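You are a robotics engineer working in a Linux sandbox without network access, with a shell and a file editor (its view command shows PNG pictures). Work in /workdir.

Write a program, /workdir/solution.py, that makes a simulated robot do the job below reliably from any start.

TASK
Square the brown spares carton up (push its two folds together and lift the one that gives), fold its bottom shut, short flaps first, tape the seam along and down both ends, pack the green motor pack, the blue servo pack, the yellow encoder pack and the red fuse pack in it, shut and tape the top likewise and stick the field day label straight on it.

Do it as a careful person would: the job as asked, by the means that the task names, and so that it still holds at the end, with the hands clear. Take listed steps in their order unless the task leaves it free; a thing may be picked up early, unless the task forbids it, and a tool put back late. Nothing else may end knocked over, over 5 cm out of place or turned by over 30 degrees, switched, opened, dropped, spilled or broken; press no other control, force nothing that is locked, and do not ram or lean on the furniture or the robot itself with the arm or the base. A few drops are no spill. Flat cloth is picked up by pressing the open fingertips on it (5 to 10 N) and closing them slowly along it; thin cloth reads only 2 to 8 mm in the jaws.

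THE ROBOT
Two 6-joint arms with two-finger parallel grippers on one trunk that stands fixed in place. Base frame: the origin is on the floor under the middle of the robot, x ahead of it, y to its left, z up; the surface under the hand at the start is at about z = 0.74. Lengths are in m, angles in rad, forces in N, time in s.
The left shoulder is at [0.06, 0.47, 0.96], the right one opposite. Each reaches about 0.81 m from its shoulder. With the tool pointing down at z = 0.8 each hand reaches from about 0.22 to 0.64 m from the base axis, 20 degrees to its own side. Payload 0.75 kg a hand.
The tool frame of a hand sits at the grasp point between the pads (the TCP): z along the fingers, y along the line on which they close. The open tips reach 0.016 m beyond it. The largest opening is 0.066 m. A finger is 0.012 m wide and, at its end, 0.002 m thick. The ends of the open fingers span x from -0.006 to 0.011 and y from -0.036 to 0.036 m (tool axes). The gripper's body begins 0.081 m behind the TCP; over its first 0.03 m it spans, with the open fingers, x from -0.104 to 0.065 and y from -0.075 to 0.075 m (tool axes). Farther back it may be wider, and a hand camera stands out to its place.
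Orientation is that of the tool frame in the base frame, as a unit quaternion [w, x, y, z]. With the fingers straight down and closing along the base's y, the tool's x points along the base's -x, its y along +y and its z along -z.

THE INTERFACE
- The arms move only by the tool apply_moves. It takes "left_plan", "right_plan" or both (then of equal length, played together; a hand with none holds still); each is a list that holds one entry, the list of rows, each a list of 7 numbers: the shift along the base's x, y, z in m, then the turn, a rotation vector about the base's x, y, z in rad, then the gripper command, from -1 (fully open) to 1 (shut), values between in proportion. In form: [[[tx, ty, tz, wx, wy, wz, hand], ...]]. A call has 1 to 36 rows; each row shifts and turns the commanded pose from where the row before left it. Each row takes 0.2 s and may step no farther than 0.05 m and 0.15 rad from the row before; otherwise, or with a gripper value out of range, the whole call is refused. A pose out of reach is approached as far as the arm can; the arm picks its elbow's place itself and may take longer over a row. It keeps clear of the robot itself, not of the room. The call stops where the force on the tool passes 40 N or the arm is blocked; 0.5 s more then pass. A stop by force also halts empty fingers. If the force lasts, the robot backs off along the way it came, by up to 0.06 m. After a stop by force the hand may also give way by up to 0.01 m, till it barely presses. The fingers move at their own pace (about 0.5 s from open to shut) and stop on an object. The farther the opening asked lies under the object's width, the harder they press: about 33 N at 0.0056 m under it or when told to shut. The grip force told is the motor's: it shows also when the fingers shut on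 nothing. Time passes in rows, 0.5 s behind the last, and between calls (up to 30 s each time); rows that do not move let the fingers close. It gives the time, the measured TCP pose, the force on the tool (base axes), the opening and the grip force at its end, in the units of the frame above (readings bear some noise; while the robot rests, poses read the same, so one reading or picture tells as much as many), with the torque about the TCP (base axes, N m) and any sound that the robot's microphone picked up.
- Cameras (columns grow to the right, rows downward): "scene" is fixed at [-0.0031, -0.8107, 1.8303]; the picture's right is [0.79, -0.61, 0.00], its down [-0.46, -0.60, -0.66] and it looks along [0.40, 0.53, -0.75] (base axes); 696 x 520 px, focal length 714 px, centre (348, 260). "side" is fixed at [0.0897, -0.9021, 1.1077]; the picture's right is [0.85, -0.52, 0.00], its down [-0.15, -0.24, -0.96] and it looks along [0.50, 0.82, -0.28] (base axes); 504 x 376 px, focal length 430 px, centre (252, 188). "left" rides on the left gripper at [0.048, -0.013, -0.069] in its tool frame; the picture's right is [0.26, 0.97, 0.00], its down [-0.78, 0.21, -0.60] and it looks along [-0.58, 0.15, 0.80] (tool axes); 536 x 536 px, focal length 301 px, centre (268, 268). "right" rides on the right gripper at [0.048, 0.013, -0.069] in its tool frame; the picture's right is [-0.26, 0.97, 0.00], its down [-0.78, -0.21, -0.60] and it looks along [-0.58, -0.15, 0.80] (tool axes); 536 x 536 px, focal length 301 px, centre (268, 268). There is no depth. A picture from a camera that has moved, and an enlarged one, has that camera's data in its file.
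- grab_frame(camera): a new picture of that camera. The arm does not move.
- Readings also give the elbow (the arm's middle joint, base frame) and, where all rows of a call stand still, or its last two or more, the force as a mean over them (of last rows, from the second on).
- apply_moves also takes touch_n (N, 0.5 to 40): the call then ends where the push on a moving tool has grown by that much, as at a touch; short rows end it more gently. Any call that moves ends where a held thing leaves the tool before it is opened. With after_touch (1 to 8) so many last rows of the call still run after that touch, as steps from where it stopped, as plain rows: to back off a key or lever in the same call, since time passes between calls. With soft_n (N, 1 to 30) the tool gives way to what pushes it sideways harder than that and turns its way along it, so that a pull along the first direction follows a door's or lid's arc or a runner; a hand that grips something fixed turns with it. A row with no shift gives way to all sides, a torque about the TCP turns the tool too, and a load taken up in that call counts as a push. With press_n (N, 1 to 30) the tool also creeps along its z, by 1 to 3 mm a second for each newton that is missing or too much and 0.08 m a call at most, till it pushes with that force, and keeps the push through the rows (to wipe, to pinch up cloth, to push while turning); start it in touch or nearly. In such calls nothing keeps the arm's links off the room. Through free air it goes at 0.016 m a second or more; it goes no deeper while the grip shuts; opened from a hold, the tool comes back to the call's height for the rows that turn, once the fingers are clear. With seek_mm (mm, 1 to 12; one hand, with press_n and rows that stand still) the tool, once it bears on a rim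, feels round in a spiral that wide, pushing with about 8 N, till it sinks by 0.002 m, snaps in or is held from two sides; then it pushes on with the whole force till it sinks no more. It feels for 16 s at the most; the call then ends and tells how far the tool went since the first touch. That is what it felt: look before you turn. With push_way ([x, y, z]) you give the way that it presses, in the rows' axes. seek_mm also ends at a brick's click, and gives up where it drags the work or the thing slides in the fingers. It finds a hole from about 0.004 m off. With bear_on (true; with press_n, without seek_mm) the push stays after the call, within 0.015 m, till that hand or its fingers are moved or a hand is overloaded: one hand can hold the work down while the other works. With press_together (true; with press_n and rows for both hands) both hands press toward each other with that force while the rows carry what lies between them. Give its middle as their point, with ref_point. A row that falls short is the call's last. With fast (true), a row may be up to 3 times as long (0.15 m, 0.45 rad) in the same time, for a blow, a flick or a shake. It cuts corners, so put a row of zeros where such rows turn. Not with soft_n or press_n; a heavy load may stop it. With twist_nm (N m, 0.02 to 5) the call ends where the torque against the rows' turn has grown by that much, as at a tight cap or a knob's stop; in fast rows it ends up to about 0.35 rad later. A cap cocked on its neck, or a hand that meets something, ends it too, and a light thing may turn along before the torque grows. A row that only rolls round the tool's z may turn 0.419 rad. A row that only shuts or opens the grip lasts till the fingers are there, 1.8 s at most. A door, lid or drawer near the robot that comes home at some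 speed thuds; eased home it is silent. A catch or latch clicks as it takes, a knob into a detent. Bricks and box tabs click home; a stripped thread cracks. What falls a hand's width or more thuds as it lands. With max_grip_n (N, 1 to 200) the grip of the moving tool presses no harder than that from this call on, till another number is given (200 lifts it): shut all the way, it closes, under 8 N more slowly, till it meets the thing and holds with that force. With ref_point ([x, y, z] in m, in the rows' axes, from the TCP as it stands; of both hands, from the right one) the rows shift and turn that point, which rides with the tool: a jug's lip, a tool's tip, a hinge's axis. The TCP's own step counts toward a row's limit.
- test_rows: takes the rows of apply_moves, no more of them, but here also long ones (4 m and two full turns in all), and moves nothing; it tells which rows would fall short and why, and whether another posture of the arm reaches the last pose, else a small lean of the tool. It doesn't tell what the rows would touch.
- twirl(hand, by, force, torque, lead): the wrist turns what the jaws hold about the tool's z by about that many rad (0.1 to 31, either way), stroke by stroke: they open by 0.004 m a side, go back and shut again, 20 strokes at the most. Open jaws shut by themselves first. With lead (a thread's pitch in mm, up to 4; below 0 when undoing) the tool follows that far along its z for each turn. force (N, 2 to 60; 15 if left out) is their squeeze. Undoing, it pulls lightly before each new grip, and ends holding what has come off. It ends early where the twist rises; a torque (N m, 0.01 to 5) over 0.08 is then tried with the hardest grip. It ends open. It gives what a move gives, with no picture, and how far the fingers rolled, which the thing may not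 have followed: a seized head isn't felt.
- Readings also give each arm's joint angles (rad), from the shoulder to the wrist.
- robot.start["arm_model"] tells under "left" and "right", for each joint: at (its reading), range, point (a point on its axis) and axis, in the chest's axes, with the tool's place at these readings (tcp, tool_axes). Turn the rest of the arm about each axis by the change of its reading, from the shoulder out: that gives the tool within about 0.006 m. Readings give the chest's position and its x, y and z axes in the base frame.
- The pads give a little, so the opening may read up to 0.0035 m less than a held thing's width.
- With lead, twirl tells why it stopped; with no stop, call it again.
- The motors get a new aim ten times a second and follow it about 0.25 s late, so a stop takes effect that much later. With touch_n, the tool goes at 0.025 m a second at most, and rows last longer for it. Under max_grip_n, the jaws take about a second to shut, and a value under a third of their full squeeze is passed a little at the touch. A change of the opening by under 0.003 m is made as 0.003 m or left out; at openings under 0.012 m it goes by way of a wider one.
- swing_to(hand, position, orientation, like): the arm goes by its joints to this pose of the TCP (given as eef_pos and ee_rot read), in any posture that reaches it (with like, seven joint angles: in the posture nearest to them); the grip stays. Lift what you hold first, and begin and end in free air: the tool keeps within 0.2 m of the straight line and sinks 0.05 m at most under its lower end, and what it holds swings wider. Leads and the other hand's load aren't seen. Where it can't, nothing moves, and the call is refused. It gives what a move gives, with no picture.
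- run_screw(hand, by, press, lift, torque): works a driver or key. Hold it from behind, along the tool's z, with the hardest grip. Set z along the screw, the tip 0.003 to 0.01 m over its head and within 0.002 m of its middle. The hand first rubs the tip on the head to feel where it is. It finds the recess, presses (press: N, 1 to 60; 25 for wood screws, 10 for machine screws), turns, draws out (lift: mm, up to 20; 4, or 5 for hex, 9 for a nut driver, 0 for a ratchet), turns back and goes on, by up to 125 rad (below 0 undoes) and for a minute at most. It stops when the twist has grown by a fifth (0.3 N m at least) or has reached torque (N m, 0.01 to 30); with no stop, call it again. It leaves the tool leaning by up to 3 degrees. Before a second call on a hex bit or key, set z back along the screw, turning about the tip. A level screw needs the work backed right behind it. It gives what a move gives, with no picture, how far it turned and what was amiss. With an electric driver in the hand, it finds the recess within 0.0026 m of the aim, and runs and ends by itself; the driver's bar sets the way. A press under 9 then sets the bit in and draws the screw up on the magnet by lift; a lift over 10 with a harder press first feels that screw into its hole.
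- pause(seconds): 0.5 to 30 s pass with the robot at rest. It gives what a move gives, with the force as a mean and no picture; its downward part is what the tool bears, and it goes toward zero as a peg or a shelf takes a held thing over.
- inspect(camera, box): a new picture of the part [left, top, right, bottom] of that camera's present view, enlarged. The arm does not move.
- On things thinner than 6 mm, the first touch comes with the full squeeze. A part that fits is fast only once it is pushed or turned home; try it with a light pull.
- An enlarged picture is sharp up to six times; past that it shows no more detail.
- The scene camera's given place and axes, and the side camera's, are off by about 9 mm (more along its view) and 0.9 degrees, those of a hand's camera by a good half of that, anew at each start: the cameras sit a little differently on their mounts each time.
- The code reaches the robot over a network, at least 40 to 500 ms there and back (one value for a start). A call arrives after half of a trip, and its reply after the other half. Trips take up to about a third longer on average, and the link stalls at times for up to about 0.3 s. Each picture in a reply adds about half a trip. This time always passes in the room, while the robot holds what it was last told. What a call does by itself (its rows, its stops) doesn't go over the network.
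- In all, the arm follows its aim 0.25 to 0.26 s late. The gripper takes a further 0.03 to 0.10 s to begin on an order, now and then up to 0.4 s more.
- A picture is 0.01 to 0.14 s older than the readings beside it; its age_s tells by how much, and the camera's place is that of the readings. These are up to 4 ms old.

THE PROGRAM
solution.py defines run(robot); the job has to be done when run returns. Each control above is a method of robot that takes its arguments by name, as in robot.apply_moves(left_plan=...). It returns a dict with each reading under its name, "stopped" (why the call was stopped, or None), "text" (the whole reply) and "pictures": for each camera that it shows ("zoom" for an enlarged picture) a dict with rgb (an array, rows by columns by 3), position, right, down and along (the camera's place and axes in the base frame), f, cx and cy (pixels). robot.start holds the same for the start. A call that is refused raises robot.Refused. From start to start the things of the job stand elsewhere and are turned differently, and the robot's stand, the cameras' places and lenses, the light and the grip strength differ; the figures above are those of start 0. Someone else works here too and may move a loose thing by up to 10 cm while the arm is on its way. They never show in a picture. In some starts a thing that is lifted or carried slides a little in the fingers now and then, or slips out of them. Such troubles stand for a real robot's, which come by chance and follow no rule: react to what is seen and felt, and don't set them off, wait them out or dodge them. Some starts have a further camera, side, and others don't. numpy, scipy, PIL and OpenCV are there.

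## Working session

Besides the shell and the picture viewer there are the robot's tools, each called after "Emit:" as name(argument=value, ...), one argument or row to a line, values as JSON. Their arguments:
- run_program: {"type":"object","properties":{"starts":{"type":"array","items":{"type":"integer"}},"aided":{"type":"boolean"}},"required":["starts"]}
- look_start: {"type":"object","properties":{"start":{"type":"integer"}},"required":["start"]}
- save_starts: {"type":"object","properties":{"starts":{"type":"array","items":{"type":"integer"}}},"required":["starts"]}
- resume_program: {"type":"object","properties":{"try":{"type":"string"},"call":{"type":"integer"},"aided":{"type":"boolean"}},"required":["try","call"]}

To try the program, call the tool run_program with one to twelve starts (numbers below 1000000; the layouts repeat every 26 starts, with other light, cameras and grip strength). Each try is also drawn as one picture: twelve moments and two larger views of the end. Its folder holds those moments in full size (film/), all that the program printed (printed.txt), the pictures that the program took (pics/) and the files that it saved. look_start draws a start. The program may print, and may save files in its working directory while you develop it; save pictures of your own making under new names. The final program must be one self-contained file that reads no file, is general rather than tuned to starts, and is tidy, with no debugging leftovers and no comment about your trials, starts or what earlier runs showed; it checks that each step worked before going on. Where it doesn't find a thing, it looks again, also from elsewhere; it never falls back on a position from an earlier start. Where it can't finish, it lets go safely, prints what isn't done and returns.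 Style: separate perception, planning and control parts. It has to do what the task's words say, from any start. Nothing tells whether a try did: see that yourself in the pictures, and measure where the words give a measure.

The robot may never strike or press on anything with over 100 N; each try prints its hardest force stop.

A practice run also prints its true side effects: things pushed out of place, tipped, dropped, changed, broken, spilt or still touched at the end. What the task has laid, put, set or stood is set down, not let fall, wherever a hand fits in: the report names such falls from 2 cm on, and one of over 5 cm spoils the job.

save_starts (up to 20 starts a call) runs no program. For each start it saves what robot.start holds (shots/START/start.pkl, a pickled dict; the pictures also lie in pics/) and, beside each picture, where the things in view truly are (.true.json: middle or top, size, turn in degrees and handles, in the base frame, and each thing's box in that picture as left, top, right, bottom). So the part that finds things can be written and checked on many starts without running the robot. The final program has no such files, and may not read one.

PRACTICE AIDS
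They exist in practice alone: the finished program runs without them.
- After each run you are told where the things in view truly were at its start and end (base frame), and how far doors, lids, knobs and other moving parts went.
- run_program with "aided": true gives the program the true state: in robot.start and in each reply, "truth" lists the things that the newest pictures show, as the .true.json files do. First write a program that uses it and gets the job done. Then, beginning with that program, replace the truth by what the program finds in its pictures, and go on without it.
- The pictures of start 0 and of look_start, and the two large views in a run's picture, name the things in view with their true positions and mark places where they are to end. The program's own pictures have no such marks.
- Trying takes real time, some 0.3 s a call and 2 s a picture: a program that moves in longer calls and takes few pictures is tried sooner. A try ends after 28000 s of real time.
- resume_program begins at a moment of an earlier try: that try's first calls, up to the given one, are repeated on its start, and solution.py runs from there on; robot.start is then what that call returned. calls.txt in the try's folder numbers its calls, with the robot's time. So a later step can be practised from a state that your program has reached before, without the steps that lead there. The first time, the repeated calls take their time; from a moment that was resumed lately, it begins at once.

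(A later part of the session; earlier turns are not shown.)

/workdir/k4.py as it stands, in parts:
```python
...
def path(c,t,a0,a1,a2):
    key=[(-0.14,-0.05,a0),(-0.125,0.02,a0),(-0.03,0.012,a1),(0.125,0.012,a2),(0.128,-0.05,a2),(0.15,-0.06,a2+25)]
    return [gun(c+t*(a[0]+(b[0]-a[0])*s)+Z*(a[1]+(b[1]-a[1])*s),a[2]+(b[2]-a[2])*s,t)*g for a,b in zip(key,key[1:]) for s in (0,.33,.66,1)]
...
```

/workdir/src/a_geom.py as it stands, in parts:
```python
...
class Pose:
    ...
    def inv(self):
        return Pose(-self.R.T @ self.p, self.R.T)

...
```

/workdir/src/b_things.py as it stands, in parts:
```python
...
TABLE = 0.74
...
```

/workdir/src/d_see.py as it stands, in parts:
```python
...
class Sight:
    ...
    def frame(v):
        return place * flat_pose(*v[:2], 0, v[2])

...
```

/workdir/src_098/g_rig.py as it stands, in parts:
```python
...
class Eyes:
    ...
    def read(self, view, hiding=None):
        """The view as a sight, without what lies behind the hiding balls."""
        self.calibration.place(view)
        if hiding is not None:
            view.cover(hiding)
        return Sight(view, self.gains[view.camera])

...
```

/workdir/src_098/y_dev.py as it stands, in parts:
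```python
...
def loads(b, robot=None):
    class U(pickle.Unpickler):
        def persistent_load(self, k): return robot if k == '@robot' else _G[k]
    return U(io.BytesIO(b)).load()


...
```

```bash
cd /workdir; for s in 20 21 25 34; do echo == $s; grep "^#" runs/102_start$s/log.txt | awk '/STEP 8/{f=1} f' | grep -v "levels" | cut -c1-170 | head -28; done; cat cds.py; cat t25.py
```

```text
== 20
# STEP 8 packing the green pack 442
# find_pack green block(0.456 0.159 -75.1) h0.040 0.2s 
# find_pack green block(0.321 0.080 78.9) h0.040 0.2s 
# find_pack green block(0.321 0.078 78.5) h0.040 0.2s 
# TROUBLE a hand is held up on its way
# find_pack green block(0.321 0.077 78.8) h0.040 0.2s 
# find_carton  carton(0.404 -0.137 36.3) up [  0.   0. -52. -50.] 0.1s TRUE in [0.403, -0.135, 0.748] y-55.0 tNone bb=90 bt=-48 bw=92 ft=-50 lb=89 lt=1 lw=87 rt=0 rw=87
# find_pack green block(0.433 -0.116 -54.8) h0.040 0.2s 
# STEP 9 packing the blue pack 493
# find_pack blue block(0.339 0.404 -14.9) h0.034 0.2s 
# find_pack blue block(0.317 0.080 -102.2) h0.034 0.2s 
# find_pack blue block(0.318 0.077 -102.2) h0.034 0.2s 
# TROUBLE a hand is held up on its way
# TROUBLE a move of the right arm is out of reach
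# find_pack blue block(0.318 0.076 78.1) h0.034 0.2s 
# find_carton  carton(0.406 -0.136 36.3) up [  0.   0. -52. -50.] 0.1s TRUE in [0.404, -0.134, 0.748] y-55.0 tNone bb=90 bt=-48 bw=92 ft=-50 lb=89 lt=1 lw=87 rt=0 rw=87
# find_pack blue block(0.380 -0.153 -53.7) h0.034 0.4s 
# STEP 10 packing the yellow pack 546
# find_pack yellow block(0.444 0.360 163.7) h0.038 0.2s 
# find_pack yellow block(0.321 0.077 -101.4) h0.038 0.2s 
# find_pack yellow block(0.322 0.075 -101.1) h0.038 0.2s 
# find_carton  carton(0.404 -0.136 36.3) up [  0.   0. -52. -50.] 0.1s TRUE in [0.404, -0.134, 0.748] y-55.0 tNone bb=90 bt=-48 bw=92 ft=-50 lb=89 lt=1 lw=87 rt=0 rw=87
# find_pack yellow block(0.380 -0.155 37.2) h0.038 0.6s 
# find_pack yellow block(0.395 -0.148 -53.2) h0.038 0.3s 
# find_carton  carton(0.406 -0.138 36.3) up [  0.   0. -52. -50.] 0.1s TRUE in [0.404, -0.134, 0.748] y-55.0 tNone bb=90 bt=-48 bw=92 ft=-50 lb=89 lt=1 lw=87 rt=0 rw=87
# find_pack yellow block(0.381 -0.155 35.9) h0.038 0.7s 
# find_carton  carton(0.405 -0.137 36.4) up [  0.   0. -52. -50.] 0.1s TRUE in [0.404, -0.134, 0.748] y-55.0 tNone bb=90 bt=-48 bw=92 ft=-50 lb=89 lt=1 lw=87 rt=0 rw=87
# find_pack yellow block(0.382 -0.157 -144.0) h0.038 0.6s 
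== 21
# STEP 8 packing the green pack 443
# find_pack green block(0.442 0.319 -21.0) h0.040 0.2s 
# find_pack green block(0.344 0.057 78.7) h0.040 0.2s 
# find_pack green block(0.343 0.055 78.9) h0.040 0.2s 
# find_carton  carton(0.407 -0.142 36.0) up [  0.   0. -52. -52.] 0.1s TRUE in [0.405, -0.134, 0.748] y-55.0 tNone bb=90 bt=-49 bw=92 ft=-51 lb=89 lt=1 lw=87 rt=0 rw=87
# find_pack green block(0.438 -0.120 125.6) h0.040 0.2s 
# STEP 9 packing the blue pack 482
# find_pack blue block(0.463 0.419 -6.8) h0.034 0.2s 
# find_pack blue block(0.342 0.057 -101.1) h0.034 0.2s 
# find_pack blue block(0.342 0.056 78.7) h0.034 0.2s 
# find_carton  carton(0.407 -0.142 36.0) up [  0.   0. -52. -52.] 0.1s TRUE in [0.405, -0.134, 0.748] y-55.0 tNone bb=90 bt=-49 bw=92 ft=-51 lb=89 lt=1 lw=87 rt=0 rw=87
# find_pack blue block(0.379 -0.158 -52.6) h0.034 0.5s 
# STEP 10 packing the yellow pack 521
# find_pack yellow block(0.581 0.339 165.0) h0.038 0.2s 
# find_pack yellow block(0.343 0.056 79.6) h0.038 0.2s 
# find_pack yellow block(0.342 0.055 79.7) h0.038 0.2s 
# find_carton  carton(0.407 -0.142 36.0) up [  0.   0. -52. -52.] 0.1s TRUE in [0.405, -0.134, 0.748] y-55.0 tNone bb=90 bt=-49 bw=92 ft=-51 lb=89 lt=1 lw=87 rt=0 rw=87
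# find_pack yellow block(0.382 -0.162 -144.3) h0.038 0.6s 
# find_pack yellow block(0.398 -0.154 -54.8) h0.038 0.3s 
# find_carton  carton(0.406 -0.142 36.0) up [  0.   0. -52. -52.] 0.1s TRUE in [0.405, -0.134, 0.748] y-55.0 tNone bb=90 bt=-49 bw=92 ft=-51 lb=89 lt=1 lw=87 rt=0 rw=87
# find_pack yellow block(0.381 -0.162 36.4) h0.038 0.6s 
# find_carton  carton(0.407 -0.142 36.0) up [  0.   0. -52. -52.] 0.1s TRUE in [0.405, -0.134, 0.748] y-55.0 tNone bb=90 bt=-49 bw=92 ft=-51 lb=89 lt=1 lw=87 rt=0 rw=87
# find_pack yellow block(0.380 -0.160 -144.3) h0.038 0.7s 
# find_pack yellow block(0.399 -0.150 -55.8) h0.038 0.3s 
# find_carton  carton(0.407 -0.141 36.3) up [  0.   0. -52. -52.] 0.1s TRUE in [0.405, -0.134, 0.748] y-55.0 tNone bb=90 bt=-49 bw=92 ft=-51 lb=89 lt=1 lw=87 rt=0 rw=87
# find_pack yellow block(0.380 -0.160 36.2) h0.038 0.6s 
# find_carton  carton(0.407 -0.141 36.1) up [  0.   0. -52. -52.] 0.1s TRUE in [0.406, -0.134, 0.748] y-55.0 tNone bb=90 bt=-49 bw=92 ft=-51 lb=89 lt=1 lw=87 rt=0 rw=87
# find_pack yellow block(0.383 -0.160 -143.5) h0.038 0.6s 
== 25
# STEP 8 packing the green pack 434
# find_pack green block(0.445 0.420 173.3) h0.040 0.2s 
# find_pack green block(0.383 0.055 82.5) h0.040 0.2s 
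# find_pack green block(0.381 0.058 82.4) h0.040 0.2s 
# find_carton  carton(0.422 -0.157 31.0) up [  0.   0. -52. -50.] 0.1s TRUE in [0.416, -0.155, 0.748] y-60.0 tNone bb=90 bt=-48 bw=92 ft=-52 lb=89 lt=0 lw=87 rb=89 rt=0 r
# find_pack green block(0.449 -0.141 -58.9) h0.040 0.2s 
# STEP 9 packing the blue pack 477
# find_pack blue block(0.539 0.196 -99.8) h0.034 0.2s 
# find_pack blue block(0.381 0.037 171.3) h0.034 0.2s 
# find_pack blue block(0.380 0.040 -8.6) h0.034 0.2s 
# find_carton  carton(0.424 -0.156 31.0) up [  0.   0. -52. -50.] 0.1s TRUE in [0.418, -0.155, 0.748] y-60.0 tNone bb=90 bt=-48 bw=92 ft=-52 lb=89 lt=0 lw=87 rt=0 rw=87
# find_pack blue block(0.393 -0.172 -59.6) h0.034 0.5s 
# STEP 10 packing the yellow pack 517
# find_pack yellow block(0.485 0.318 159.9) h0.038 0.2s 
# find_pack yellow block(0.382 0.036 -8.5) h0.038 0.2s 
# find_pack yellow block(0.380 0.039 -8.5) h0.038 0.2s 
# find_carton  carton(0.414 -0.161 31.3) up [  0.   0. -52. -50.] 0.1s TRUE in [0.408, -0.16, 0.748] y-60.0 tNone bb=90 bt=-48 bw=92 ft=-51 lb=89 lt=0 lw=87 rt=0 rw=87
# find_pack yellow block(0.383 -0.177 32.1) h0.038 0.6s 
# find_pack yellow block(0.392 -0.176 119.9) h0.038 0.3s 
# find_carton  carton(0.415 -0.162 31.3) up [  0.   0. -52. -50.] 0.1s TRUE in [0.408, -0.16, 0.748] y-60.0 tNone bb=90 bt=-48 bw=92 ft=-51 lb=89 lt=0 lw=87 rt=0 rw=87
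# find_pack yellow block(0.384 -0.177 -148.5) h0.038 0.6s 
# find_carton  carton(0.414 -0.162 31.0) up [  0.   0. -52. -50.] 0.1s TRUE in [0.408, -0.16, 0.748] y-60.0 tNone bb=90 bt=-48 bw=92 ft=-51 lb=89 lt=0 lw=87 rt=0 rw=87
# find_pack yellow block(0.390 -0.182 31.6) h0.038 0.6s 
# find_pack yellow block(0.409 -0.174 -60.0) h0.038 0.3s 
# find_carton  carton(0.414 -0.162 31.3) up [  0.   0. -52. -50.] 0.1s TRUE in [0.408, -0.16, 0.748] y-60.0 tNone bb=90 bt=-48 bw=92 ft=-51 lb=89 lt=0 lw=87 rt=0 rw=87
# find_pack yellow block(0.391 -0.182 31.1) h0.038 0.7s 
# find_carton  carton(0.414 -0.161 31.0) up [  0.   0. -52. -50.] 0.1s TRUE in [0.408, -0.16, 0.748] y-60.0 tNone bb=90 bt=-48 bw=92 ft=-51 lb=89 lt=0 lw=87 rt=0 rw=87
# find_pack yellow block(0.387 -0.177 32.7) h0.038 0.6s 
== 34
# STEP 8 packing the green pack 474
# find_pack green block(0.303 0.197 -48.7) h0.040 0.2s 
# find_pack green block(0.300 0.058 120.5) h0.040 0.2s 
# find_pack green block(0.297 0.060 120.7) h0.040 0.2s 
# find_carton  carton(0.373 -0.178 32.0) up [  0.   0. -46. -52.] 0.1s TRUE in [0.374, -0.177, 0.748] y-57.0 tNone bb=90 bt=-49 bw=87 ft=-53 lb=89 lt=0 lw=92 rt=0 rw=92
# find_pack green block(0.401 -0.162 -57.9) h0.040 0.2s 
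# STEP 9 packing the blue pack 512
# find_pack blue block(0.402 0.239 -33.9) h0.034 0.2s 
# find_pack blue block(0.300 0.040 -15.5) h0.034 0.2s 
# find_pack blue block(0.299 0.040 -15.7) h0.034 0.2s 
# find_carton  carton(0.373 -0.177 31.7) up [  0.   0. -46. -52.] 0.1s TRUE in [0.375, -0.177, 0.748] y-57.0 tNone bb=90 bt=-49 bw=87 ft=-52 lb=89 lt=0 lw=92 rt=0 rw=92
# find_pack blue block(0.343 -0.195 -58.1) h0.034 0.4s 
# STEP 10 packing the yellow pack 551
# find_pack yellow block(0.328 0.313 149.9) h0.038 0.2s 
# find_pack yellow block(0.299 0.040 164.3) h0.038 0.2s 
# find_pack yellow block(0.298 0.040 -16.1) h0.038 0.2s 
# find_carton  carton(0.373 -0.177 31.6) up [  0.   0. -46. -52.] 0.1s TRUE in [0.375, -0.177, 0.748] y-57.0 tNone bb=90 bt=-49 bw=87 ft=-52 lb=89 lt=0 lw=92 rt=0 rw=92
# find_pack yellow block(0.344 -0.195 -147.7) h0.038 0.6s 
# find_pack yellow block(0.362 -0.189 -59.0) h0.038 0.3s 
# find_carton  carton(0.373 -0.177 31.6) up [  0.   0. -46. -52.] 0.1s TRUE in [0.375, -0.177, 0.748] y-57.0 tNone bb=90 bt=-49 bw=87 ft=-52 lb=89 lt=0 lw=92 rt=0 rw=92
# find_pack yellow block(0.344 -0.195 32.1) h0.038 0.7s 
# find_carton  carton(0.373 -0.177 31.6) up [  0.   0. -46. -52.] 0.1s TRUE in [0.375, -0.177, 0.748] y-57.0 tNone bb=90 bt=-49 bw=87 ft=-52 lb=89 lt=0 lw=92 rt=0 rw=92
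# find_pack yellow block(0.347 -0.193 32.7) h0.038 0.6s 
# find_pack yellow block(0.363 -0.187 -57.9) h0.038 0.3s 
# find_carton  carton(0.373 -0.177 31.7) up [  0.   0. -46. -52.] 0.1s TRUE in [0.375, -0.177, 0.748] y-57.0 tNone bb=90 bt=-49 bw=87 ft=-52 lb=89 lt=0 lw=92 rt=0 rw=92
# find_pack yellow block(0.347 -0.192 -147.7) h0.038 0.7s 
# find_carton  carton(0.375 -0.176 31.7) up [  0.   0. -46. -52.] 0.1s TRUE in [0.376, -0.176, 0.748] y-57.0 tNone bb=90 bt=-49 bw=87 ft=-52 lb=89 lt=0 lw=92 rt=0 rw=92
# find_pack yellow block(0.348 -0.193 -148.3) h0.038 0.7s 
exec(open('lib.py').read())
import re
def dataset(pats=('085','091','092','093','094','095')):
    D=[]
    for p in pats:
        for d in sorted(glob.glob('runs/%s_start*'%p)):
            if not os.path.exists(d+'/log.txt'): continue
            n=0
            for l in open(d+'/log.txt'):
                if l[0].isdigit(): n=int(l.split()[0])
                elif l.startswith('# find_carton') and 'TRUE in' in l:
                    f='%s/f_%03d_find_carton.pkl'%(d,n)
                    if not os.path.exists(f): continue
                    T={k:int(v) for k,v in re.findall(r' (\w\w)=(-?\d+)',l)}
                    pos=json.loads(re.search(r'TRUE in (\[.*?\])',l).group(1)); yaw=float(re.search(r'\] y(-?[\d.]+)',l).group(1))
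                    D.append((f,T,pos,yaw))
    return D
def truth_flaps(T,inv):
    return np.array([T.get(k,np.nan) for k in (('lb','rb','bb','fb') if inv else ('lt','rt','ft','bt'))],float)
def load(f):
    V,a,r=loads(open(f,'rb').read()); return [Sight(v,g) for v,g in V],a[0],r
if __name__=='__main__':
    D=dataset(); print(len(D))
    for f,T,pos,yaw in D:
        S,g,r=load(f)
        if r is None: print(f,None); continue
        t=np.minimum(truth_flaps(T,g.inverted),90); e=np.degrees(r.flaps)-t
        if np.nanmax(np.abs(e),initial=0)>12: print(f[5:-16],len(S),'guess',np.degrees(g.flaps).round(),'fit',np.degrees(r.flaps).round(),'true',t)
exec(open('lib.py').read())
import sys
ims=[]
for fn in sys.argv[1:]:
    f,=glob.glob('runs/%s/f_%03d_*.pkl'%(fn.split(':')[0],int(fn.split(':')[1])))[-1:]
    V,a,r=loads(open(f,'rb').read())
    for v,g in V:
        im=(255*(v.rgb/255.)**0.75).astype(np.uint8)
        if r is not None:
            for p in r.pieces()+([r.roll()] if isinstance(r,Gun) else []):
                cv2.polylines(im,[cv2.convexHull(v.project(p).round().astype(np.int32))],True,(255,0,255),1)
        cv2.putText(im,fn.split(':')[1]+v.camera,(5,20),0,0.7,(255,255,0),2); ims.append(cv2.resize(im,(int(im.shape[1]*400/im.shape[0]),400),interpolation=cv2.INTER_AREA))
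out(ims,cols=min(len(ims),4))
```

```bash
cd /workdir; cat lib.py | head -40; cat st.py; cat > /tmp/t.py <<'E'
exec(open('lib.py').read())
for run,calls in (('102_start34',None),('102_start20',None),('102_start21',None),('102_start25',None),('102_start22',None),('102_start24',None)):
    fs=sorted(glob.glob('runs/%s/f_*_find_pack.pkl'%run)); n=0
    for f in fs:
        g=f.replace('find_pack','find_carton')
        if not os.path.exists(g): continue
        V,a,r=loads(open(f,'rb').read()); _,_,c=loads(open(g,'rb').read())
        if r is None: print(f,None); continue
        l=c.frame.inv()*r.pose
        print(f[9:-14],a[0],(np.array(a[1])-TABLE)*1000,(l.p*1000).round(),round(math.degrees(l.yaw)),r.size*1000)
        n+=1
        if n>6: break
E
python3 /tmp/t.py
```

```text
import glob,re
for f in sorted(glob.glob('/workdir/src/[a-y]_*.py')): exec(open(f).read())
def gridded(im,hx,hy,step,every=0.01,c=(0,0)):
    im=im.copy()
    for x in np.arange(math.ceil((c[0]-hx)/every)*every,c[0]+hx,every):
        u=int(round((x-c[0]+hx)/step)); cv2.line(im,(u,0),(u,8),(255,255,0),1); cv2.putText(im,'%d'%round(x*1000),(u-10,20),0,0.33,(255,255,0))
        for y in np.arange(math.ceil((c[1]-hy)/every)*every,c[1]+hy,every):
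            v=int(round((hy-y+c[1])/step)); im[max(v-1,0):v+1,max(u-1,0):u+1]=(255,255,0); cv2.putText(im,'%d'%round(y*1000),(0,v+3),0,0.33,(255,255,0))
    return im
def out(ims,fn='/workdir/v/a.png',cols=None):
    H=max(i.shape[0] for i in ims); W=max(i.shape[1] for i in ims); cols=cols or len(ims)
    ims=[np.pad(i if i.ndim==3 else np.dstack([i]*3),((0,H-i.shape[0]),(0,W-i.shape[1]),(0,0))) for i in ims]; ims+=[ims[0]*0]*(-len(ims)%cols)
    cv2.imwrite(fn,np.vstack([np.hstack(ims[k:k+cols]) for k in range(0,len(ims),cols)])[...,::-1])
def truth(st):
    T={}
    for f in glob.glob('/workdir/shots/%d/pics/*.true.json'%st):
        for t in json.load(open(f))['things']: T[t['name'].replace('brown spares ','')]=t
    return T
def start(st): return pickle.load(open('/workdir/shots/%d/start.pkl'%st,'rb'))
SH=vec(0.006,0,0)
SIZE={'green motor pack':PACKS['green'],'blue servo pack':PACKS['blue'],'yellow encoder pack':PACKS['yellow'],'red fuse pack':PACKS['red']}
from types import SimpleNamespace as NS
SV=[0,2,3,5,8,9,11,12,13,17,20,24]
def survey(st,cal=True):
    S=pickle.load(open('/workdir/runs/056_start%d/shots.pkl'%st,'rb')); s=start(st)
    V=[View(x['pic'],x['camera'],NS(read=x['read'],reported=Pose(*x['reported']),gap=0.066) if x['read'] is not None else None) for x in S]
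    C=Calibration({h:Arm(h,s).model for h in SIDES})
    if cal:
        C.errors=pickle.load(open('/workdir/cal/e%d.pkl'%st,'rb'))
        for v in V: C.place(v)
    return V,C
def flat_truth(st):
    T=truth(st)['carton inside']; y=rad(T['yaw']); R=turn(Z,y)
    return Pose(vec(T['top'][0],T['top'][1],0.74)+R@vec(0.075,0.045,0)+SH,R)
def pack_truth(st,n):
    t=truth(st).get(n)
    return None if t is None else flat_pose(*t['centre'],rad(t['yaw'])).shifted(SH)
def vis(v,P):
    u=v.project(P); ok=(u>2).all(-1)&(u<np.array(v.rgb.shape[1::-1])-3).all(-1)&(v.pose.inv()(P)[...,2]>0.02); ui=u[ok].round().astype(int); ok2=v.clear[ui[:,1],ui[:,0]]>0
    return v.rgb[ui[ok2,1],ui[ok2,0]].astype(float)
exec(open('lib.py').read())
import sys,time
class Refused(Exception): pass
def state(s):
    fn,=glob.glob('/workdir/runs/%s/state_*_%s.pkl'%tuple(s.split(':')))
    return loads(open(fn,'rb').read())[1]
start34/f_512 green [7.] [33. -2. 27.] -90 [96. 42. 40.]
start34/f_551 blue [ 7. 47.] [-35.   0.  24.] -90 [62. 46. 34.]
start34/f_593 yellow [ 7. 47. 41.] [-34.   1.  66.] -179 [54. 48. 38.]
start34/f_599 yellow [ 7. 47. 41.] [-34.   1.  66.] 1 [54. 48. 38.]
start34/f_617 yellow [ 7. 47. 41.] [-31.   1.  66.] 1 [54. 48. 38.]
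start34/f_623 yellow [ 7. 47. 41.] [-31.   1.  66.] -179 [54. 48. 38.]
start34/f_641 yellow [ 7. 47. 41.] [-32.  -1.  66.] -180 [54. 48. 38.]
start20/f_493 green [7.] [36. -1. 27.] -91 [96. 42. 40.]
start20/f_546 blue [ 7. 47.] [-30.   1.  24.] -90 [62. 46. 34.]
start20/f_589 yellow [ 7. 47. 41.] [-31.  -1.  66.] 1 [54. 48. 38.]
start20/f_595 yellow [ 7. 47. 41.] [-30.   1.  60.] 0 [54. 48. 38.]
start20/f_616 yellow [ 7. 47. 41.] [-31.  -2.  66.] 180 [54. 48. 38.]
start20/f_622 yellow [ 7. 47. 41.] [-30.  -1.  60.] -180 [54. 48. 38.]
start20/f_643 yellow [ 7. 47. 41.] [-30.   3.  66.] 0 [54. 48. 38.]
start21/f_482 green [7.] [38. -1. 27.] 90 [96. 42. 40.]
start21/f_521 blue [ 7. 47.] [-33.   3.  24.] -89 [62. 46. 34.]
start21/f_564 yellow [ 7. 47. 41.] [-32.  -2.  66.] 180 [54. 48. 38.]
start21/f_570 yellow [ 7. 47. 41.] [-32.  -2.  66.] 0 [54. 48. 38.]
start21/f_588 yellow [ 7. 47. 41.] [-32.   1.  66.] 180 [54. 48. 38.]
start21/f_594 yellow [ 7. 47. 41.] [-33.   0.  66.] 0 [54. 48. 38.]
start21/f_614 yellow [ 7. 47. 41.] [-30.  -1.  66.] -180 [54. 48. 38.]
start25/f_477 green [7.] [31.  0. 27.] -90 [96. 42. 40.]
start25/f_517 blue [ 7. 47.] [-35.   3.  24.] -91 [62. 46. 34.]
start25/f_560 yellow [ 7. 47. 41.] [-35.   3.  66.] 1 [54. 48. 38.]
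start25/f_566 yellow [ 7. 47. 41.] [-35.   2.  66.] -180 [54. 48. 38.]
start25/f_585 yellow [ 7. 47. 41.] [-31.  -6.  66.] 1 [54. 48. 38.]
start25/f_591 yellow [ 7. 47. 41.] [-31.  -5.  66.] 0 [54. 48. 38.]
start25/f_610 yellow [ 7. 47. 41.] [-32.   0.  66.] 2 [54. 48. 38.]
start22/f_553 green [7.] [28. -1. 27.] 89 [96. 42. 40.]
start22/f_595 blue [ 7. 47.] [-36.   0.  24.] -91 [62. 46. 34.]
start22/f_635 yellow [ 7. 47. 41.] [-30.  -3.  60.] 179 [54. 48. 38.]
start22/f_679 red [ 7. 47. 41. 79.] [39.  0. 59.] 180 [66. 38. 24.]
start24/f_606 green [7.] [35. -1. 27.] 90 [96. 42. 40.]
start24/f_648 blue [ 7. 47.] [-33.   1.  24.] -90 [62. 46. 34.]
start24/f_700 yellow [ 7. 47. 41.] [-31.  -2.  66.] 0 [54. 48. 38.]
start24/f_706 yellow [ 7. 47. 41.] [-31.  -3.  66.] -179 [54. 48. 38.]
start24/f_723 yellow [ 7. 47. 41.] [-32.   1.  60.] -179 [54. 48. 38.]
start24/f_765 red [ 7. 47. 41. 79.] [39. -1. 59.] 2 [66. 38. 24.]
```

```bash
cd /workdir; cat lg.sh; W=230 ./lg.sh 102_start20 459 480 "xxx"; W=230 ./lg.sh 102_start20 513 530 "xxx"
```

```text
#!/bin/bash
# lg.sh run_start first last : compact log between call numbers
awk -v a=${2:-0} -v b=${3:-99999} '/^[0-9]/{n=$1} n>=a && n<=b' /workdir/runs/$1/log.txt | grep -v "grab_" | grep -v "${4:-travel/swing}" | sed -E "s/ apply \[[^]]*\]//; s/ +/ /g; s/\[ /[/g; s/ \]/]/g; s/([^0-9])0\.([0-9])/\1.\2/g; s/ t=([0-9]+)\.[0-9]/ \1s/; s/the commanded pose is now the measured one//; s/\(the readings are from after the stop\)//" | cut -c1-${W:-200}
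459 676s begin/travel/swing |r p[.307 .037 .963] e[-1 1 0] f[-2 -5 -1] g66
460 677s begin/travel/swing |r p[.316 .055 .869] e[0 1 2] f[0 0 2] g66
# find_pack green block(.321 .078 78.5) h.040 .2s 
462 678s begin/travel/swing |r p[.316 .053 .864] e[0 1 -3] f[3 7 -1] g66
463 679s stow/take/reach |r p[.317 .07 .814] e[-2 2 5] f[-3 -4 0] g66
464 680s take/reach/settle |r p[.322 .069 .808] e[3 1 -1] f[-4 -4 1] g66
465 680s take/reach/settle |r p[.316 .064 .801] e[-2 -4 -8] f[4 6 -2] g66
# TROUBLE a hand is held up on its way
467 684s rec/recover/withdraw |r p[.318 .056 1.034] e[3 -2 0] f[-3 -7 -3] g66
468 swing {'hand': 'left'} 685s take_over/take_over/jump |l p[.33 .36 1.061] e[0 0 1] f[1 -2 1] g52
469 swing {'hand': 'right'} 686s take_over/take_over/jump |r p[.317 .055 1.039] e[2 -3 5] f[-3 -6 -3] g66
470 687s begin/travel/swing |r p[.314 .051 .862] e[-1 -1 -5] f[2 5 -1] g66
# find_pack green block(.321 .077 78.8) h.040 .2s 
472 689s begin/travel/swing |r p[.314 .051 .862] e[-2 0 -4] f[4 6 -1] g66
473 690s stow/take/reach |r p[.319 .065 .809] e[0 -2 0] f[-2 -5 1] g66
474 690s take/reach/settle |r p[.32 .068 .81] e[1 1 1] f[-3 -5 1] g66
475 691s take/reach/settle |r p[.318 .066 .806] e[-2 -1 -3] f[2 4 0] g66
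476 693s pack/stow/take |r p[.32 .075 .781] e[-1 0 1] f[-2 -5 2] g66
477 694s stow/take/set_jaws |r p[.321 .076 .782] e[1 0 2] f[-3 -6 2] g42
478 696s pack/stow/take |r p[.318 .049 .858] e[2 -3 -9] f[3 6 -3] g42
479 697s begin/travel/swing |r p[.3 .014 1.051] e[1 -1 -9] f[1 1 -3] g42
480 700s begin/travel/swing |r p[.43 -.179 .938] e[-1 -4 -4] f[6 3 -2] g42
513 745s begin/travel/swing |r p[.302 .037 .963] e[-1 1 3] f[-1 0 2] g66
514 746s begin/travel/swing |r p[.31 .055 .865] e[-1 2 4] f[0 1 0] g66
# find_pack blue block(.318 .077 -102.2) h.034 .2s 
516 747s begin/travel/swing |r p[.316 .066 .869] e[1 1 6] f[-2 -5 0] g66
517 748s stow/take/reach |r p[.318 .072 .809] e[1 -1 5] f[-4 -7 0] g66
518 749s take/reach/settle |r p[.316 .074 .803] e[0 1 -1] f[-3 -6 1] g66
519 750s take/reach/settle |r p[.315 .07 .796] e[-2 -3 -8] f[5 8 -2] g66
# TROUBLE a hand is held up on its way
# TROUBLE a move of the right arm is out of reach
521 754s rec/recover/withdraw |r p[.298 .028 1.038] e[1 -3 3] f[-4 -7 -2] g66
522 swing {'hand': 'left'} 755s take_over/take_over/jump |l p[.329 .361 1.061] e[-1 1 1] f[0 -1 0] g55
523 swing {'hand': 'right'} 755s take_over/take_over/jump |r p[.299 .028 1.042] e[2 -3 8] f[-3 -6 -3] g66
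524 757s begin/travel/swing |r p[.315 .064 .867] e[0 -1 4] f[0 1 1] g66
# find_pack blue block(.318 .076 78.1) h.034 .2s 
526 758s begin/travel/swing |r p[.315 .064 .866] e[0 0 3] f[1 5 1] g66
527 759s stow/take/reach |r p[.317 .072 .808] e[0 0 4] f[-3 -6 1] g66
528 760s take/reach/settle |r p[.318 .073 .803] e[1 0 -1] f[-3 -6 1] g66
529 761s pack/stow/take |r p[.32 .076 .773] e[2 -1 -1] f[-4 -6 2] g66
530 762s stow/take/set_jaws |r p[.32 .078 .774] e[2 2 -1] f[1 4 5] g45
```

```bash
cd /workdir; cat src/a_geom.py | sed -n 100,259p
```

```text
        return Pose(self.p + d, self.R, self.load)

    def pushing(self, force, point=None):
        arm = np.zeros(3) if point is None else point - self.p
        return Pose(self.p, self.R, self.load + vec(*force, *cross(arm, force)))

    def slack(self):
        return Pose(self.p, self.R)

    def turned(self, R, about=None):
        about = self.p if about is None else about
        return Pose(about + R @ (self.p - about), R @ self.R)

    def toward(self, other, s):
        w = to_rotvec(other.R @ self.R.T)
        return Pose(self.p + s * (other.p - self.p), from_rotvec(s * w) @ self.R,
                    self.load + s * (other.load - self.load))

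    def gap(self, other):
        return norm(other.p - self.p), norm(to_rotvec(other.R @ self.R.T))

    @property
    def yaw(self):
        return bearing(self.R[:, 0])


def flat_pose(x, y, z, yaw):
    return Pose((x, y, z), turn(Z, yaw))


def along(path, step=0.03, angle=0.25):
    """Near poses along the straight lines between a path's waypoints."""
    poses = [path[0]]
    for a, b in zip(path, path[1:]):
        count = 1 + int(max(np.divide(a.gap(b), (step, angle))))
        poses += [a.toward(b, k / count) for k in range(1, count)] + [b]
    return poses


# How the soft joints behave, from the shoulder to the wrist.
JOINT_STIFFNESS = vec(75, 190, 150, 44, 42, 10)  # N m/rad
JOINT_FRICTION = vec(2.5, 11, 8, 3.5, 4, 4) / 1000  # rad that a moving joint trails by
JOINT_SAG = vec(0, 2.7, 2.7, 10, 6, 2) / 1000  # rad for each N m of the arm's own weight
BENT = 0.22  # rad: a wrist that is straighter than this can't be steered by the tool's pose


class ArmModel:
    """Kinematics of one arm, from the joint axes that the robot reports."""

    def __init__(self, model, chest):
        used = [i for i, a in enumerate(model["axis"]) if norm(a) > 0.5]
        self.used = used
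        self.at = np.array(model["at"])[used]
        self.ranges = self.limits = np.array(model["range"])[used]
        self.points = np.array(model["point"])[used] + chest
        self.axes = np.array([unit(model["axis"][i]) for i in used])
        axes = np.array(model["tool_axes"]).T
        self.tool = Pose(np.array(model["tcp"]) + chest, axes_zy(axes[:, 2], axes[:, 1]))
        self.shoulder = self.points[1]
        self.upper = norm(self.points[2] - self.points[1])
        self.fore = norm(self.points[4] - self.points[2])
        self.hand = norm(self.tool.p - self.points[4])
        self.zero, points, axes = self.chain(np.zeros(6))
        self.senses = np.sign(axes[[0, 3, 5], 2]).tolist()
        rise = points[2] - self.shoulder
        self.crook = math.atan2(rise[0], rise[2])

    def chain(self, q):
        """The tool's pose, a point on each joint's axis, and the axes."""
        move, points, axes = Pose(), [], []
        for point, axis, change in zip(self.points, self.axes, q - self.at):
            points.append(move(point))
            axes.append(move.R @ axis)
            R = from_rotvec(axis * change)
            move = move * Pose(point - R @ point, R)
        return move * self.tool, np.array(points), np.array(axes)

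    def solve(self, pose):
        """Both wrist postures that reach the pose with the elbow up; limits are not applied."""
        d = pose.p - self.hand * pose.R[:, 2] - self.shoulder
        reach = norm(d)
        if not 0.1 < reach < self.upper + self.fore - 1e-4:
            return []
        lift = math.acos((self.upper ** 2 + reach ** 2 - self.fore ** 2) / (2 * self.upper * reach))
        drop = math.acos((self.fore ** 2 + reach ** 2 - self.upper ** 2) / (2 * self.fore * reach))
        slope, swing = math.asin(d[2] / reach), bearing(d)
        q2 = math.pi / 2 - self.crook - slope - lift
        q3 = math.pi / 2 - (slope - drop) - q2
        rest = (turn(Z, swing) @ turn(Y, q2 + q3)).T @ pose.R @ self.zero.R.T
        bend = math.acos(min(1.0, max(-1.0, rest[2, 2])))
        first, last = math.atan2(rest[1, 2], rest[0, 2]), math.atan2(rest[2, 1], -rest[2, 0])
        s1, s4, s6 = self.senses
        return [vec(s1 * swing, q2, q3, s4 * wrap(first + flip), sign * bend, s6 * wrap(last + flip))
                for flip, sign in ((0.0, 1), (math.pi, -1))]

    def elbows(self, wrists):
        """Where the elbow is for each of these places of the wrist."""
        reach = np.linalg.norm(wrists - self.shoulder, axis=1, keepdims=True)
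        way = (wrists - self.shoulder) / reach
        up = (Z - way * way[:, 2:]) / np.sqrt(1 - way[:, 2:] ** 2)
        ahead = (self.upper ** 2 + reach ** 2 - self.fore ** 2) / (2 * reach)
        return self.shoulder + ahead * way + np.sqrt(np.maximum(self.upper ** 2 - ahead ** 2, 0)) * up

    def room(self, q):
        """How far (rad) the nearest joint is from its limit."""
        return float(min((q - self.limits[:, 0]).min(), (self.limits[:, 1] - q).min()))

    def follow(self, poses, q):
        """Joint angles along a run of near poses, starting from q; None where one is out of reach."""
        track = []
        for pose in poses:
            options = [q + wrap(s - q) for s in self.solve(pose)]
            if not options:
                return None
            q = min(options, key=lambda s: np.abs(s - q).max())
            track.append(q)
        return np.array(track)

    @staticmethod
    def stops(a, b):
        """The joint angles on the way between two postures. A wrist that has to bend the other way does so by itself."""
        if a[4] * b[4] > 0:
            return np.array([a, b])
        stops = np.array([a, *[np.add(a, np.subtract(b, a) * a[4] / (a[4] - b[4]))] * 2, b])
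        stops[1:3, 4] = np.copysign(BENT, (a[4], b[4]))
        return stops

    def turning(self, a, b):
        """The angle through which the tool turns on the way between two postures."""
        poses = [self.chain(q)[0] for q in np.linspace(a, b, 13)]
        return sum(c.gap(d)[1] for c, d in itertools.pairwise(poses))

    def postures(self, path):
        """The wrist postures for a path, each as its margin (1 is ample, under 0 fails) and its first joint angles."""
        slack = self.upper + self.fore - max(norm(p.p - self.hand * p.R[:, 2] - self.shoulder) for p in path)
        if slack < 0.005:
            return [(-1.0 + slack, None)]
        poses = along(path, 0.05)
        return [(min((self.room(track) - 0.05) / 0.2, (np.abs(track[:, 4]).min() - 0.1) / 0.2, (slack - 0.005) / 0.025), first)
                for first in self.solve(poses[0]) if (track := self.follow(poses, first)) is not None] or [(-1.0, None)]

    def rate(self, path, now=None):
        """The best of them. The wrist stays bent the way it is now if that will do."""
        return max(self.postures(path), key=lambda posture: (
            now is not None and posture[0] > 0.3 and now[4] * posture[1][4] > 0, posture[0]))

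    def softness(self, q, way):
        """How far the hand yields to a newton along a direction."""
        tool, points, axes = self.chain(q)
        return float(((np.cross(axes, tool.p - points) @ way) ** 2 / JOINT_STIFFNESS).sum())

    def give(self, q, load):
        """How far beyond q the joints have to aim to bear the arm's weight and exert the load."""
        tool, points, axes = self.chain(q)
        weight = np.zeros(6)
        for mass, centre, n in ((0.8, points[1:3].mean(0), 2), (0.75, points[[2, 4]].mean(0), 3),
                                (0.75, points[4] + 0.09 * tool.R[:, 2], 6)):
            weight[:n] += (np.cross(centre - points[:n], -9.81 * mass * Z) * axes[:n]).sum(1)
        torque = ((np.cross(tool.p - points, load[:3]) + load[3:]) * axes).sum(1)
        return torque / JOINT_STIFFNESS - JOINT_SAG * weight
```

```bash
cd /workdir; for s in 19 23 18; do echo == $s; cat runs/102_start$s/printed.txt | tail -12; grep "^#" runs/102_start$s/log.txt | awk '/STEP 2/{f=1} f' | grep -v "levels" | cut -c1-190 | head -42; ls runs/102_start$s | grep state | tr '\n' ' '; done
```

```text
== 19
Trouble in squaring the carton up: the fold doesn't give.
Trouble in squaring the carton up: the fold doesn't give.
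Trouble in turning it over: there is no room or no reach to roll the carton over.
Trouble in turning it over: there is no room or no reach to roll the carton over.
Trouble in turning it over: there is no room or no reach to roll the carton over.
Trouble in turning it over: there is no room or no reach to roll the carton over.
# STEP 2 squaring the carton up 117
# find_sleeve  sleeve(0.418 -0.105 -90.0) 2 0.1s TRUE in [0.377, -0.106, 0.818] y-90.0 tNone bb=0 bw=178 fb=0 ft=0 lb=0 lt=0 lw=2 rb=0 rw=2
# TROUBLE the fold doesn't give
# find_sleeve  sleeve(0.421 -0.090 -91.1) 2 0.2s TRUE in [0.381, -0.089, 0.818] y-92.0 tNone bb=0 bw=178 fb=0 ft=0 lb=0 lt=0 lw=2 rb=0 rw=2
# TROUBLE the fold doesn't give
# find_sleeve  sleeve(0.419 -0.097 -90.3) 2 0.2s TRUE in [0.379, -0.097, 0.818] y-90.0 tNone bb=0 bw=178 fb=0 ft=0 lb=0 lt=0 lw=2 rb=0 rw=2
# find_sleeve  sleeve(0.424 -0.096 -90.3) 91 0.2s TRUE in [0.383, -0.095, 0.818] y-90.0 tNone bb=0 bt=0 bw=88 lb=0 lt=0 lw=91 rb=0 rt=0 rw=91
# STEP 3 standing it bottom up 204
# find_carton  carton(0.422 -0.136 38.7) inv [0. 0. 0. 0.] 0.1s TRUE in [0.421, -0.134, 0.911] y-53.0 tNone bb=0 bw=92 fb=0 ft=0 lb=0 lt=0 lw=87 rb=0 rw=87
# STEP 4 folding its bottom shut 229
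# find_carton  carton(0.421 -0.136 39.6) inv [0. 0. 0. 0.] 0.1s TRUE in [0.421, -0.134, 0.911] y-53.0 tNone bb=0 bw=92 fb=0 ft=0 lb=0 lt=0 lw=87 rb=0 rw=87
# find_carton  carton(0.416 -0.140 39.2) inv [  0.   0. -18.  -8.] 0.3s TRUE in [0.416, -0.136, 0.911] y-51.0 tNone bb=-14 bw=92 fb=-11 ft=0 lb=0 lt=0 lw=87 rb=0 rw=87
# find_carton  carton(0.411 -0.141 41.4) inv [ 90.  90. -18.  -8.] 0.3s TRUE in [0.412, -0.137, 0.911] y-49.0 tNone bb=-14 bw=91 fb=-11 ft=0 lb=94 lt=0 lw=88 rb=103 rw=88
# find_carton  carton(0.413 -0.138 45.3) inv [90. 90. 52. 54.] 0.3s TRUE in [0.415, -0.139, 0.911] y-45.0 tNone bb=52 bw=90 fb=52 ft=0 lb=94 lt=0 lw=89 rb=102 rw=89
# STEP 5 taping its bottom 321
# find_gun  (0.545 -0.494 27.2) up1 z[-0.5  0.9  0. ] 0.2s 
# find_carton  carton(0.434 -0.134 38.6) inv [90. 90. 52. 54.] 0.1s TRUE in [0.433, -0.131, 0.911] y-52.0 tNone bb=52 bw=92 fb=52 ft=0 lb=94 lt=0 lw=87 rb=102 rw=87
# find_held_gun  (0.523 -0.232 -43.5) up0 z[ 0.5 -0.7  0.5] 0.2s 
# met carton(0.434 -0.133 38.6) inv [90. 90. 70. 70.] [ 5.9 -2.8 -3.4]
# met carton(0.438 -0.138 38.6) inv [90. 90. 70. 70.] [-3.2 13.7 -5.7]
# find_carton  carton(0.434 -0.131 39.9) inv [90. 90. 90. 90.] 0.1s TRUE in [0.433, -0.128, 0.911] y-51.0 tNone bb=90 bw=92 fb=90 ft=1 lb=94 lt=0 lw=87 rb=102 rw=87
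# STEP 6 turning it over 413
state_00_0.pkl state_01_101.pkl state_01_48.pkl state_01_66.pkl state_01_83.pkl state_02_117.pkl state_02_121.pkl state_02_148.pkl state_02_176.pkl state_03_204.pkl state_04_229.pkl state_04_233.pkl state_04_256.pkl state_04_292.pkl state_05_321.pkl state_05_325.pkl state_05_346.pkl state_05_356.pkl state_06_413.pkl state_06_416.pkl state_06_419.pkl state_06_422.pkl == 23
Trouble in making room: stopped in row 5 (left hand): the held thing left the tool; the commanded pose is now the measured one.
Trouble in turning it over: there is no room or no reach to roll the carton over.
Trouble in turning it over: there is no room or no reach to roll the carton over.
Trouble in turning it over: there is no room or no reach to roll the carton over.
Trouble in turning it over: there is no room or no reach to roll the carton over.
Trouble in turning it over: there is no room or no reach to roll the carton over.
# STEP 2 squaring the carton up 146
# find_sleeve  sleeve(0.407 -0.066 -76.1) 4 0.2s TRUE in [0.356, -0.077, 0.818] y-76.0 tNone bb=0 bw=178 fb=0 ft=0 lb=0 lt=0 lw=2 rb=0 rw=2
# find_sleeve  sleeve(0.405 -0.064 -75.4) 92 0.2s TRUE in [0.354, -0.076, 0.818] y-76.0 tNone bb=0 bt=0 bw=88 lb=0 lt=0 lw=91 rb=0 rt=0 rw=91
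# STEP 3 standing it bottom up 178
# find_carton  carton(0.413 -0.135 37.1) inv [0. 0. 0. 0.] 0.1s TRUE in [0.4, -0.134, 0.911] y-55.0 tNone bb=0 bt=1 bw=91 fb=0 lb=0 lt=0 lw=88 rb=0 rw=88
# STEP 4 folding its bottom shut 202
# find_carton  carton(0.413 -0.135 37.1) inv [0. 0. 0. 0.] 0.1s TRUE in [0.4, -0.134, 0.911] y-55.0 tNone bb=0 bw=91 fb=0 ft=0 lb=0 lt=0 lw=88 rb=0 rw=88
# find_carton  carton(0.414 -0.134 36.6) inv [  0.   0. -16. -12.] 0.3s TRUE in [0.403, -0.13, 0.911] y-54.0 tNone bb=-15 bt=0 bw=91 fb=-13 lb=0 lt=0 lw=88 rb=0 rw=88
# find_carton  carton(0.416 -0.135 38.6) inv [ 90.  90. -16. -12.] 0.3s TRUE in [0.405, -0.135, 0.911] y-53.0 tNone bb=-15 bw=90 fb=-13 ft=0 lb=94 lt=0 lw=89 rb=94 rw=89
# find_carton  carton(0.422 -0.128 47.6) inv [90. 90. 52. 52.] 0.3s TRUE in [0.411, -0.127, 0.911] y-43.0 tNone bb=53 bw=92 fb=52 ft=0 lb=94 lt=0 lw=87 rb=94 rw=87
# STEP 5 taping its bottom 299
# find_gun  (0.505 -0.565 9.6) up1 z[-0.2  1.   0. ] 0.3s 
# find_carton  carton(0.419 -0.134 37.1) inv [90. 90. 52. 52.] 0.1s TRUE in [0.408, -0.131, 0.911] y-53.0 tNone bb=52 bw=92 fb=52 ft=0 lb=94 lt=0 lw=87 rb=94 rw=87
# find_held_gun  (0.507 -0.234 -42.3) up0 z[ 0.5 -0.7  0.5] 0.2s 
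# met carton(0.420 -0.135 37.1) inv [90. 90. 70. 70.] [ 8.  -1.6 -4.4]
# met carton(0.421 -0.136 37.1) inv [90. 90. 70. 70.] [-5.  15.3 -5.8]
# find_carton  carton(0.422 -0.138 38.9) inv [90. 90. 90. 90.] 0.1s TRUE in [0.41, -0.134, 0.911] y-52.0 tNone bb=90 bw=92 fb=90 ft=0 lb=94 lt=0 lw=87 rb=94 rw=87
# STEP 6 turning it over 391
state_00_0.pkl state_01_117.pkl state_01_133.pkl state_01_48.pkl state_01_65.pkl state_01_79.pkl state_01_99.pkl state_02_146.pkl state_02_150.pkl state_03_178.pkl state_04_202.pkl state_04_206.pkl state_04_231.pkl state_04_270.pkl state_05_299.pkl state_05_303.pkl state_05_325.pkl state_05_335.pkl state_06_391.pkl state_06_394.pkl state_06_397.pkl state_06_400.pkl state_06_403.pkl == 18
Trouble in squaring the carton up: the fold doesn't give.
Trouble in squaring the carton up: the fold doesn't give.
Trouble in taping its bottom: the tape doesn't run all along the seam and down both ends.
Trouble in taping its bottom: there is no room or no reach to take the tape gun.
Trouble in taping its bottom: there is no room or no reach to take the tape gun.
Trouble in taping its bottom: there is no room or no reach to take the tape gun.
# STEP 2 squaring the carton up 117
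# find_sleeve  sleeve(0.412 -0.088 -96.9) 2 0.2s TRUE in [0.369, -0.083, 0.818] y-97.0 tNone bb=0 bw=178 fb=0 ft=0 lb=0 lt=0 lw=2 rb=0 rw=2
# TROUBLE the fold doesn't give
# find_sleeve  sleeve(0.398 -0.100 -92.3) 2 0.2s TRUE in [0.358, -0.098, 0.818] y-92.0 tNone bb=0 bw=178 fb=0 ft=0 lb=0 lt=0 lw=2 rb=0 rw=2
# TROUBLE the fold doesn't give
# find_sleeve  sleeve(0.398 -0.106 -91.7) 2 0.1s TRUE in [0.357, -0.106, 0.818] y-92.0 tNone bb=0 bw=178 fb=0 ft=0 lb=0 lt=0 lw=2 rb=0 rw=2
# find_sleeve  sleeve(0.402 -0.106 -91.7) 91 0.2s TRUE in [0.36, -0.105, 0.818] y-92.0 tNone bb=0 bt=0 bw=88 lb=0 lt=0 lw=91 rb=0 rt=0 rw=91
# STEP 3 standing it bottom up 204
# find_carton  carton(0.424 -0.137 37.3) inv [0. 0. 0. 0.] 0.1s TRUE in [0.42, -0.136, 0.911] y-54.0 tNone bb=0 bw=92 fb=0 ft=0 lb=0 lt=0 lw=87 rb=0 rw=87
# STEP 4 folding its bottom shut 228
# find_carton  carton(0.426 -0.139 36.6) inv [0. 0. 0. 0.] 0.1s TRUE in [0.42, -0.136, 0.911] y-54.0 tNone bb=0 bt=0 bw=92 fb=0 lb=0 lt=0 lw=87 rb=0 rw=87
# find_carton  carton(0.420 -0.142 33.6) inv [  0.   0. -14. -12.] 0.3s TRUE in [0.415, -0.142, 0.911] y-57.0 tNone bb=-14 bt=0 bw=89 fb=-10 lb=0 lt=0 lw=90 rb=0 rw=90
# find_carton  carton(0.421 -0.146 33.6) inv [ 90.  90. -14. -12.] 0.3s TRUE in [0.418, -0.145, 0.911] y-56.0 tNone bb=-14 bw=90 fb=-10 ft=0 lb=93 lt=0 lw=89 rb=94 rw=89
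# find_carton  carton(0.424 -0.143 39.3) inv [90. 90. 52. 50.] 0.3s TRUE in [0.421, -0.143, 0.911] y-51.0 tNone bb=52 bt=1 bw=89 fb=51 lb=93 lt=0 lw=90 rb=94 rw=90
# STEP 5 taping its bottom 319
# find_gun  (0.511 -0.466 24.7) up1 z[-0.4  0.9  0. ] 0.3s 
# find_held_gun  (0.524 -0.235 -37.2) up0 z[ 0.6 -0.7  0.5] 0.2s 
# met carton(0.420 -0.138 39.3) inv [90. 90. 70. 70.] [ 6.6 -2.  -3.8]
# met carton(0.427 -0.147 39.3) inv [90. 90. 70. 70.] [-4.9 12.5 -2.1]
# find_carton  carton(0.425 -0.144 39.2) inv [90. 90. 90. 90.] 0.1s TRUE in [0.423, -0.144, 0.911] y-50.0 tNone bb=90 bw=89 fb=90 ft=1 lb=94 lt=0 lw=90 rb=94 rw=90
# TROUBLE the tape doesn't run all along the seam and down both ends
# find_gun  (0.506 -0.472 22.8) up1 z[-0.4  0.9  0. ] 0.3s 
# find_gun  (0.504 -0.469 24.2) up1 z[-0.4  0.9  0. ] 0.3s 
# find_gun  (0.506 -0.470 23.8) up1 z[-0.4  0.9  0. ] 0.2s 
state_00_0.pkl state_01_101.pkl state_01_48.pkl state_01_63.pkl state_01_82.pkl state_02_117.pkl state_02_121.pkl state_02_149.pkl state_02_177.pkl state_03_204.pkl state_04_228.pkl state_04_232.pkl state_04_255.pkl state_04_291.pkl state_05_319.pkl state_05_323.pkl state_05_333.pkl state_05_396.pkl state_05_404.pkl state_05_412.pkl 
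```

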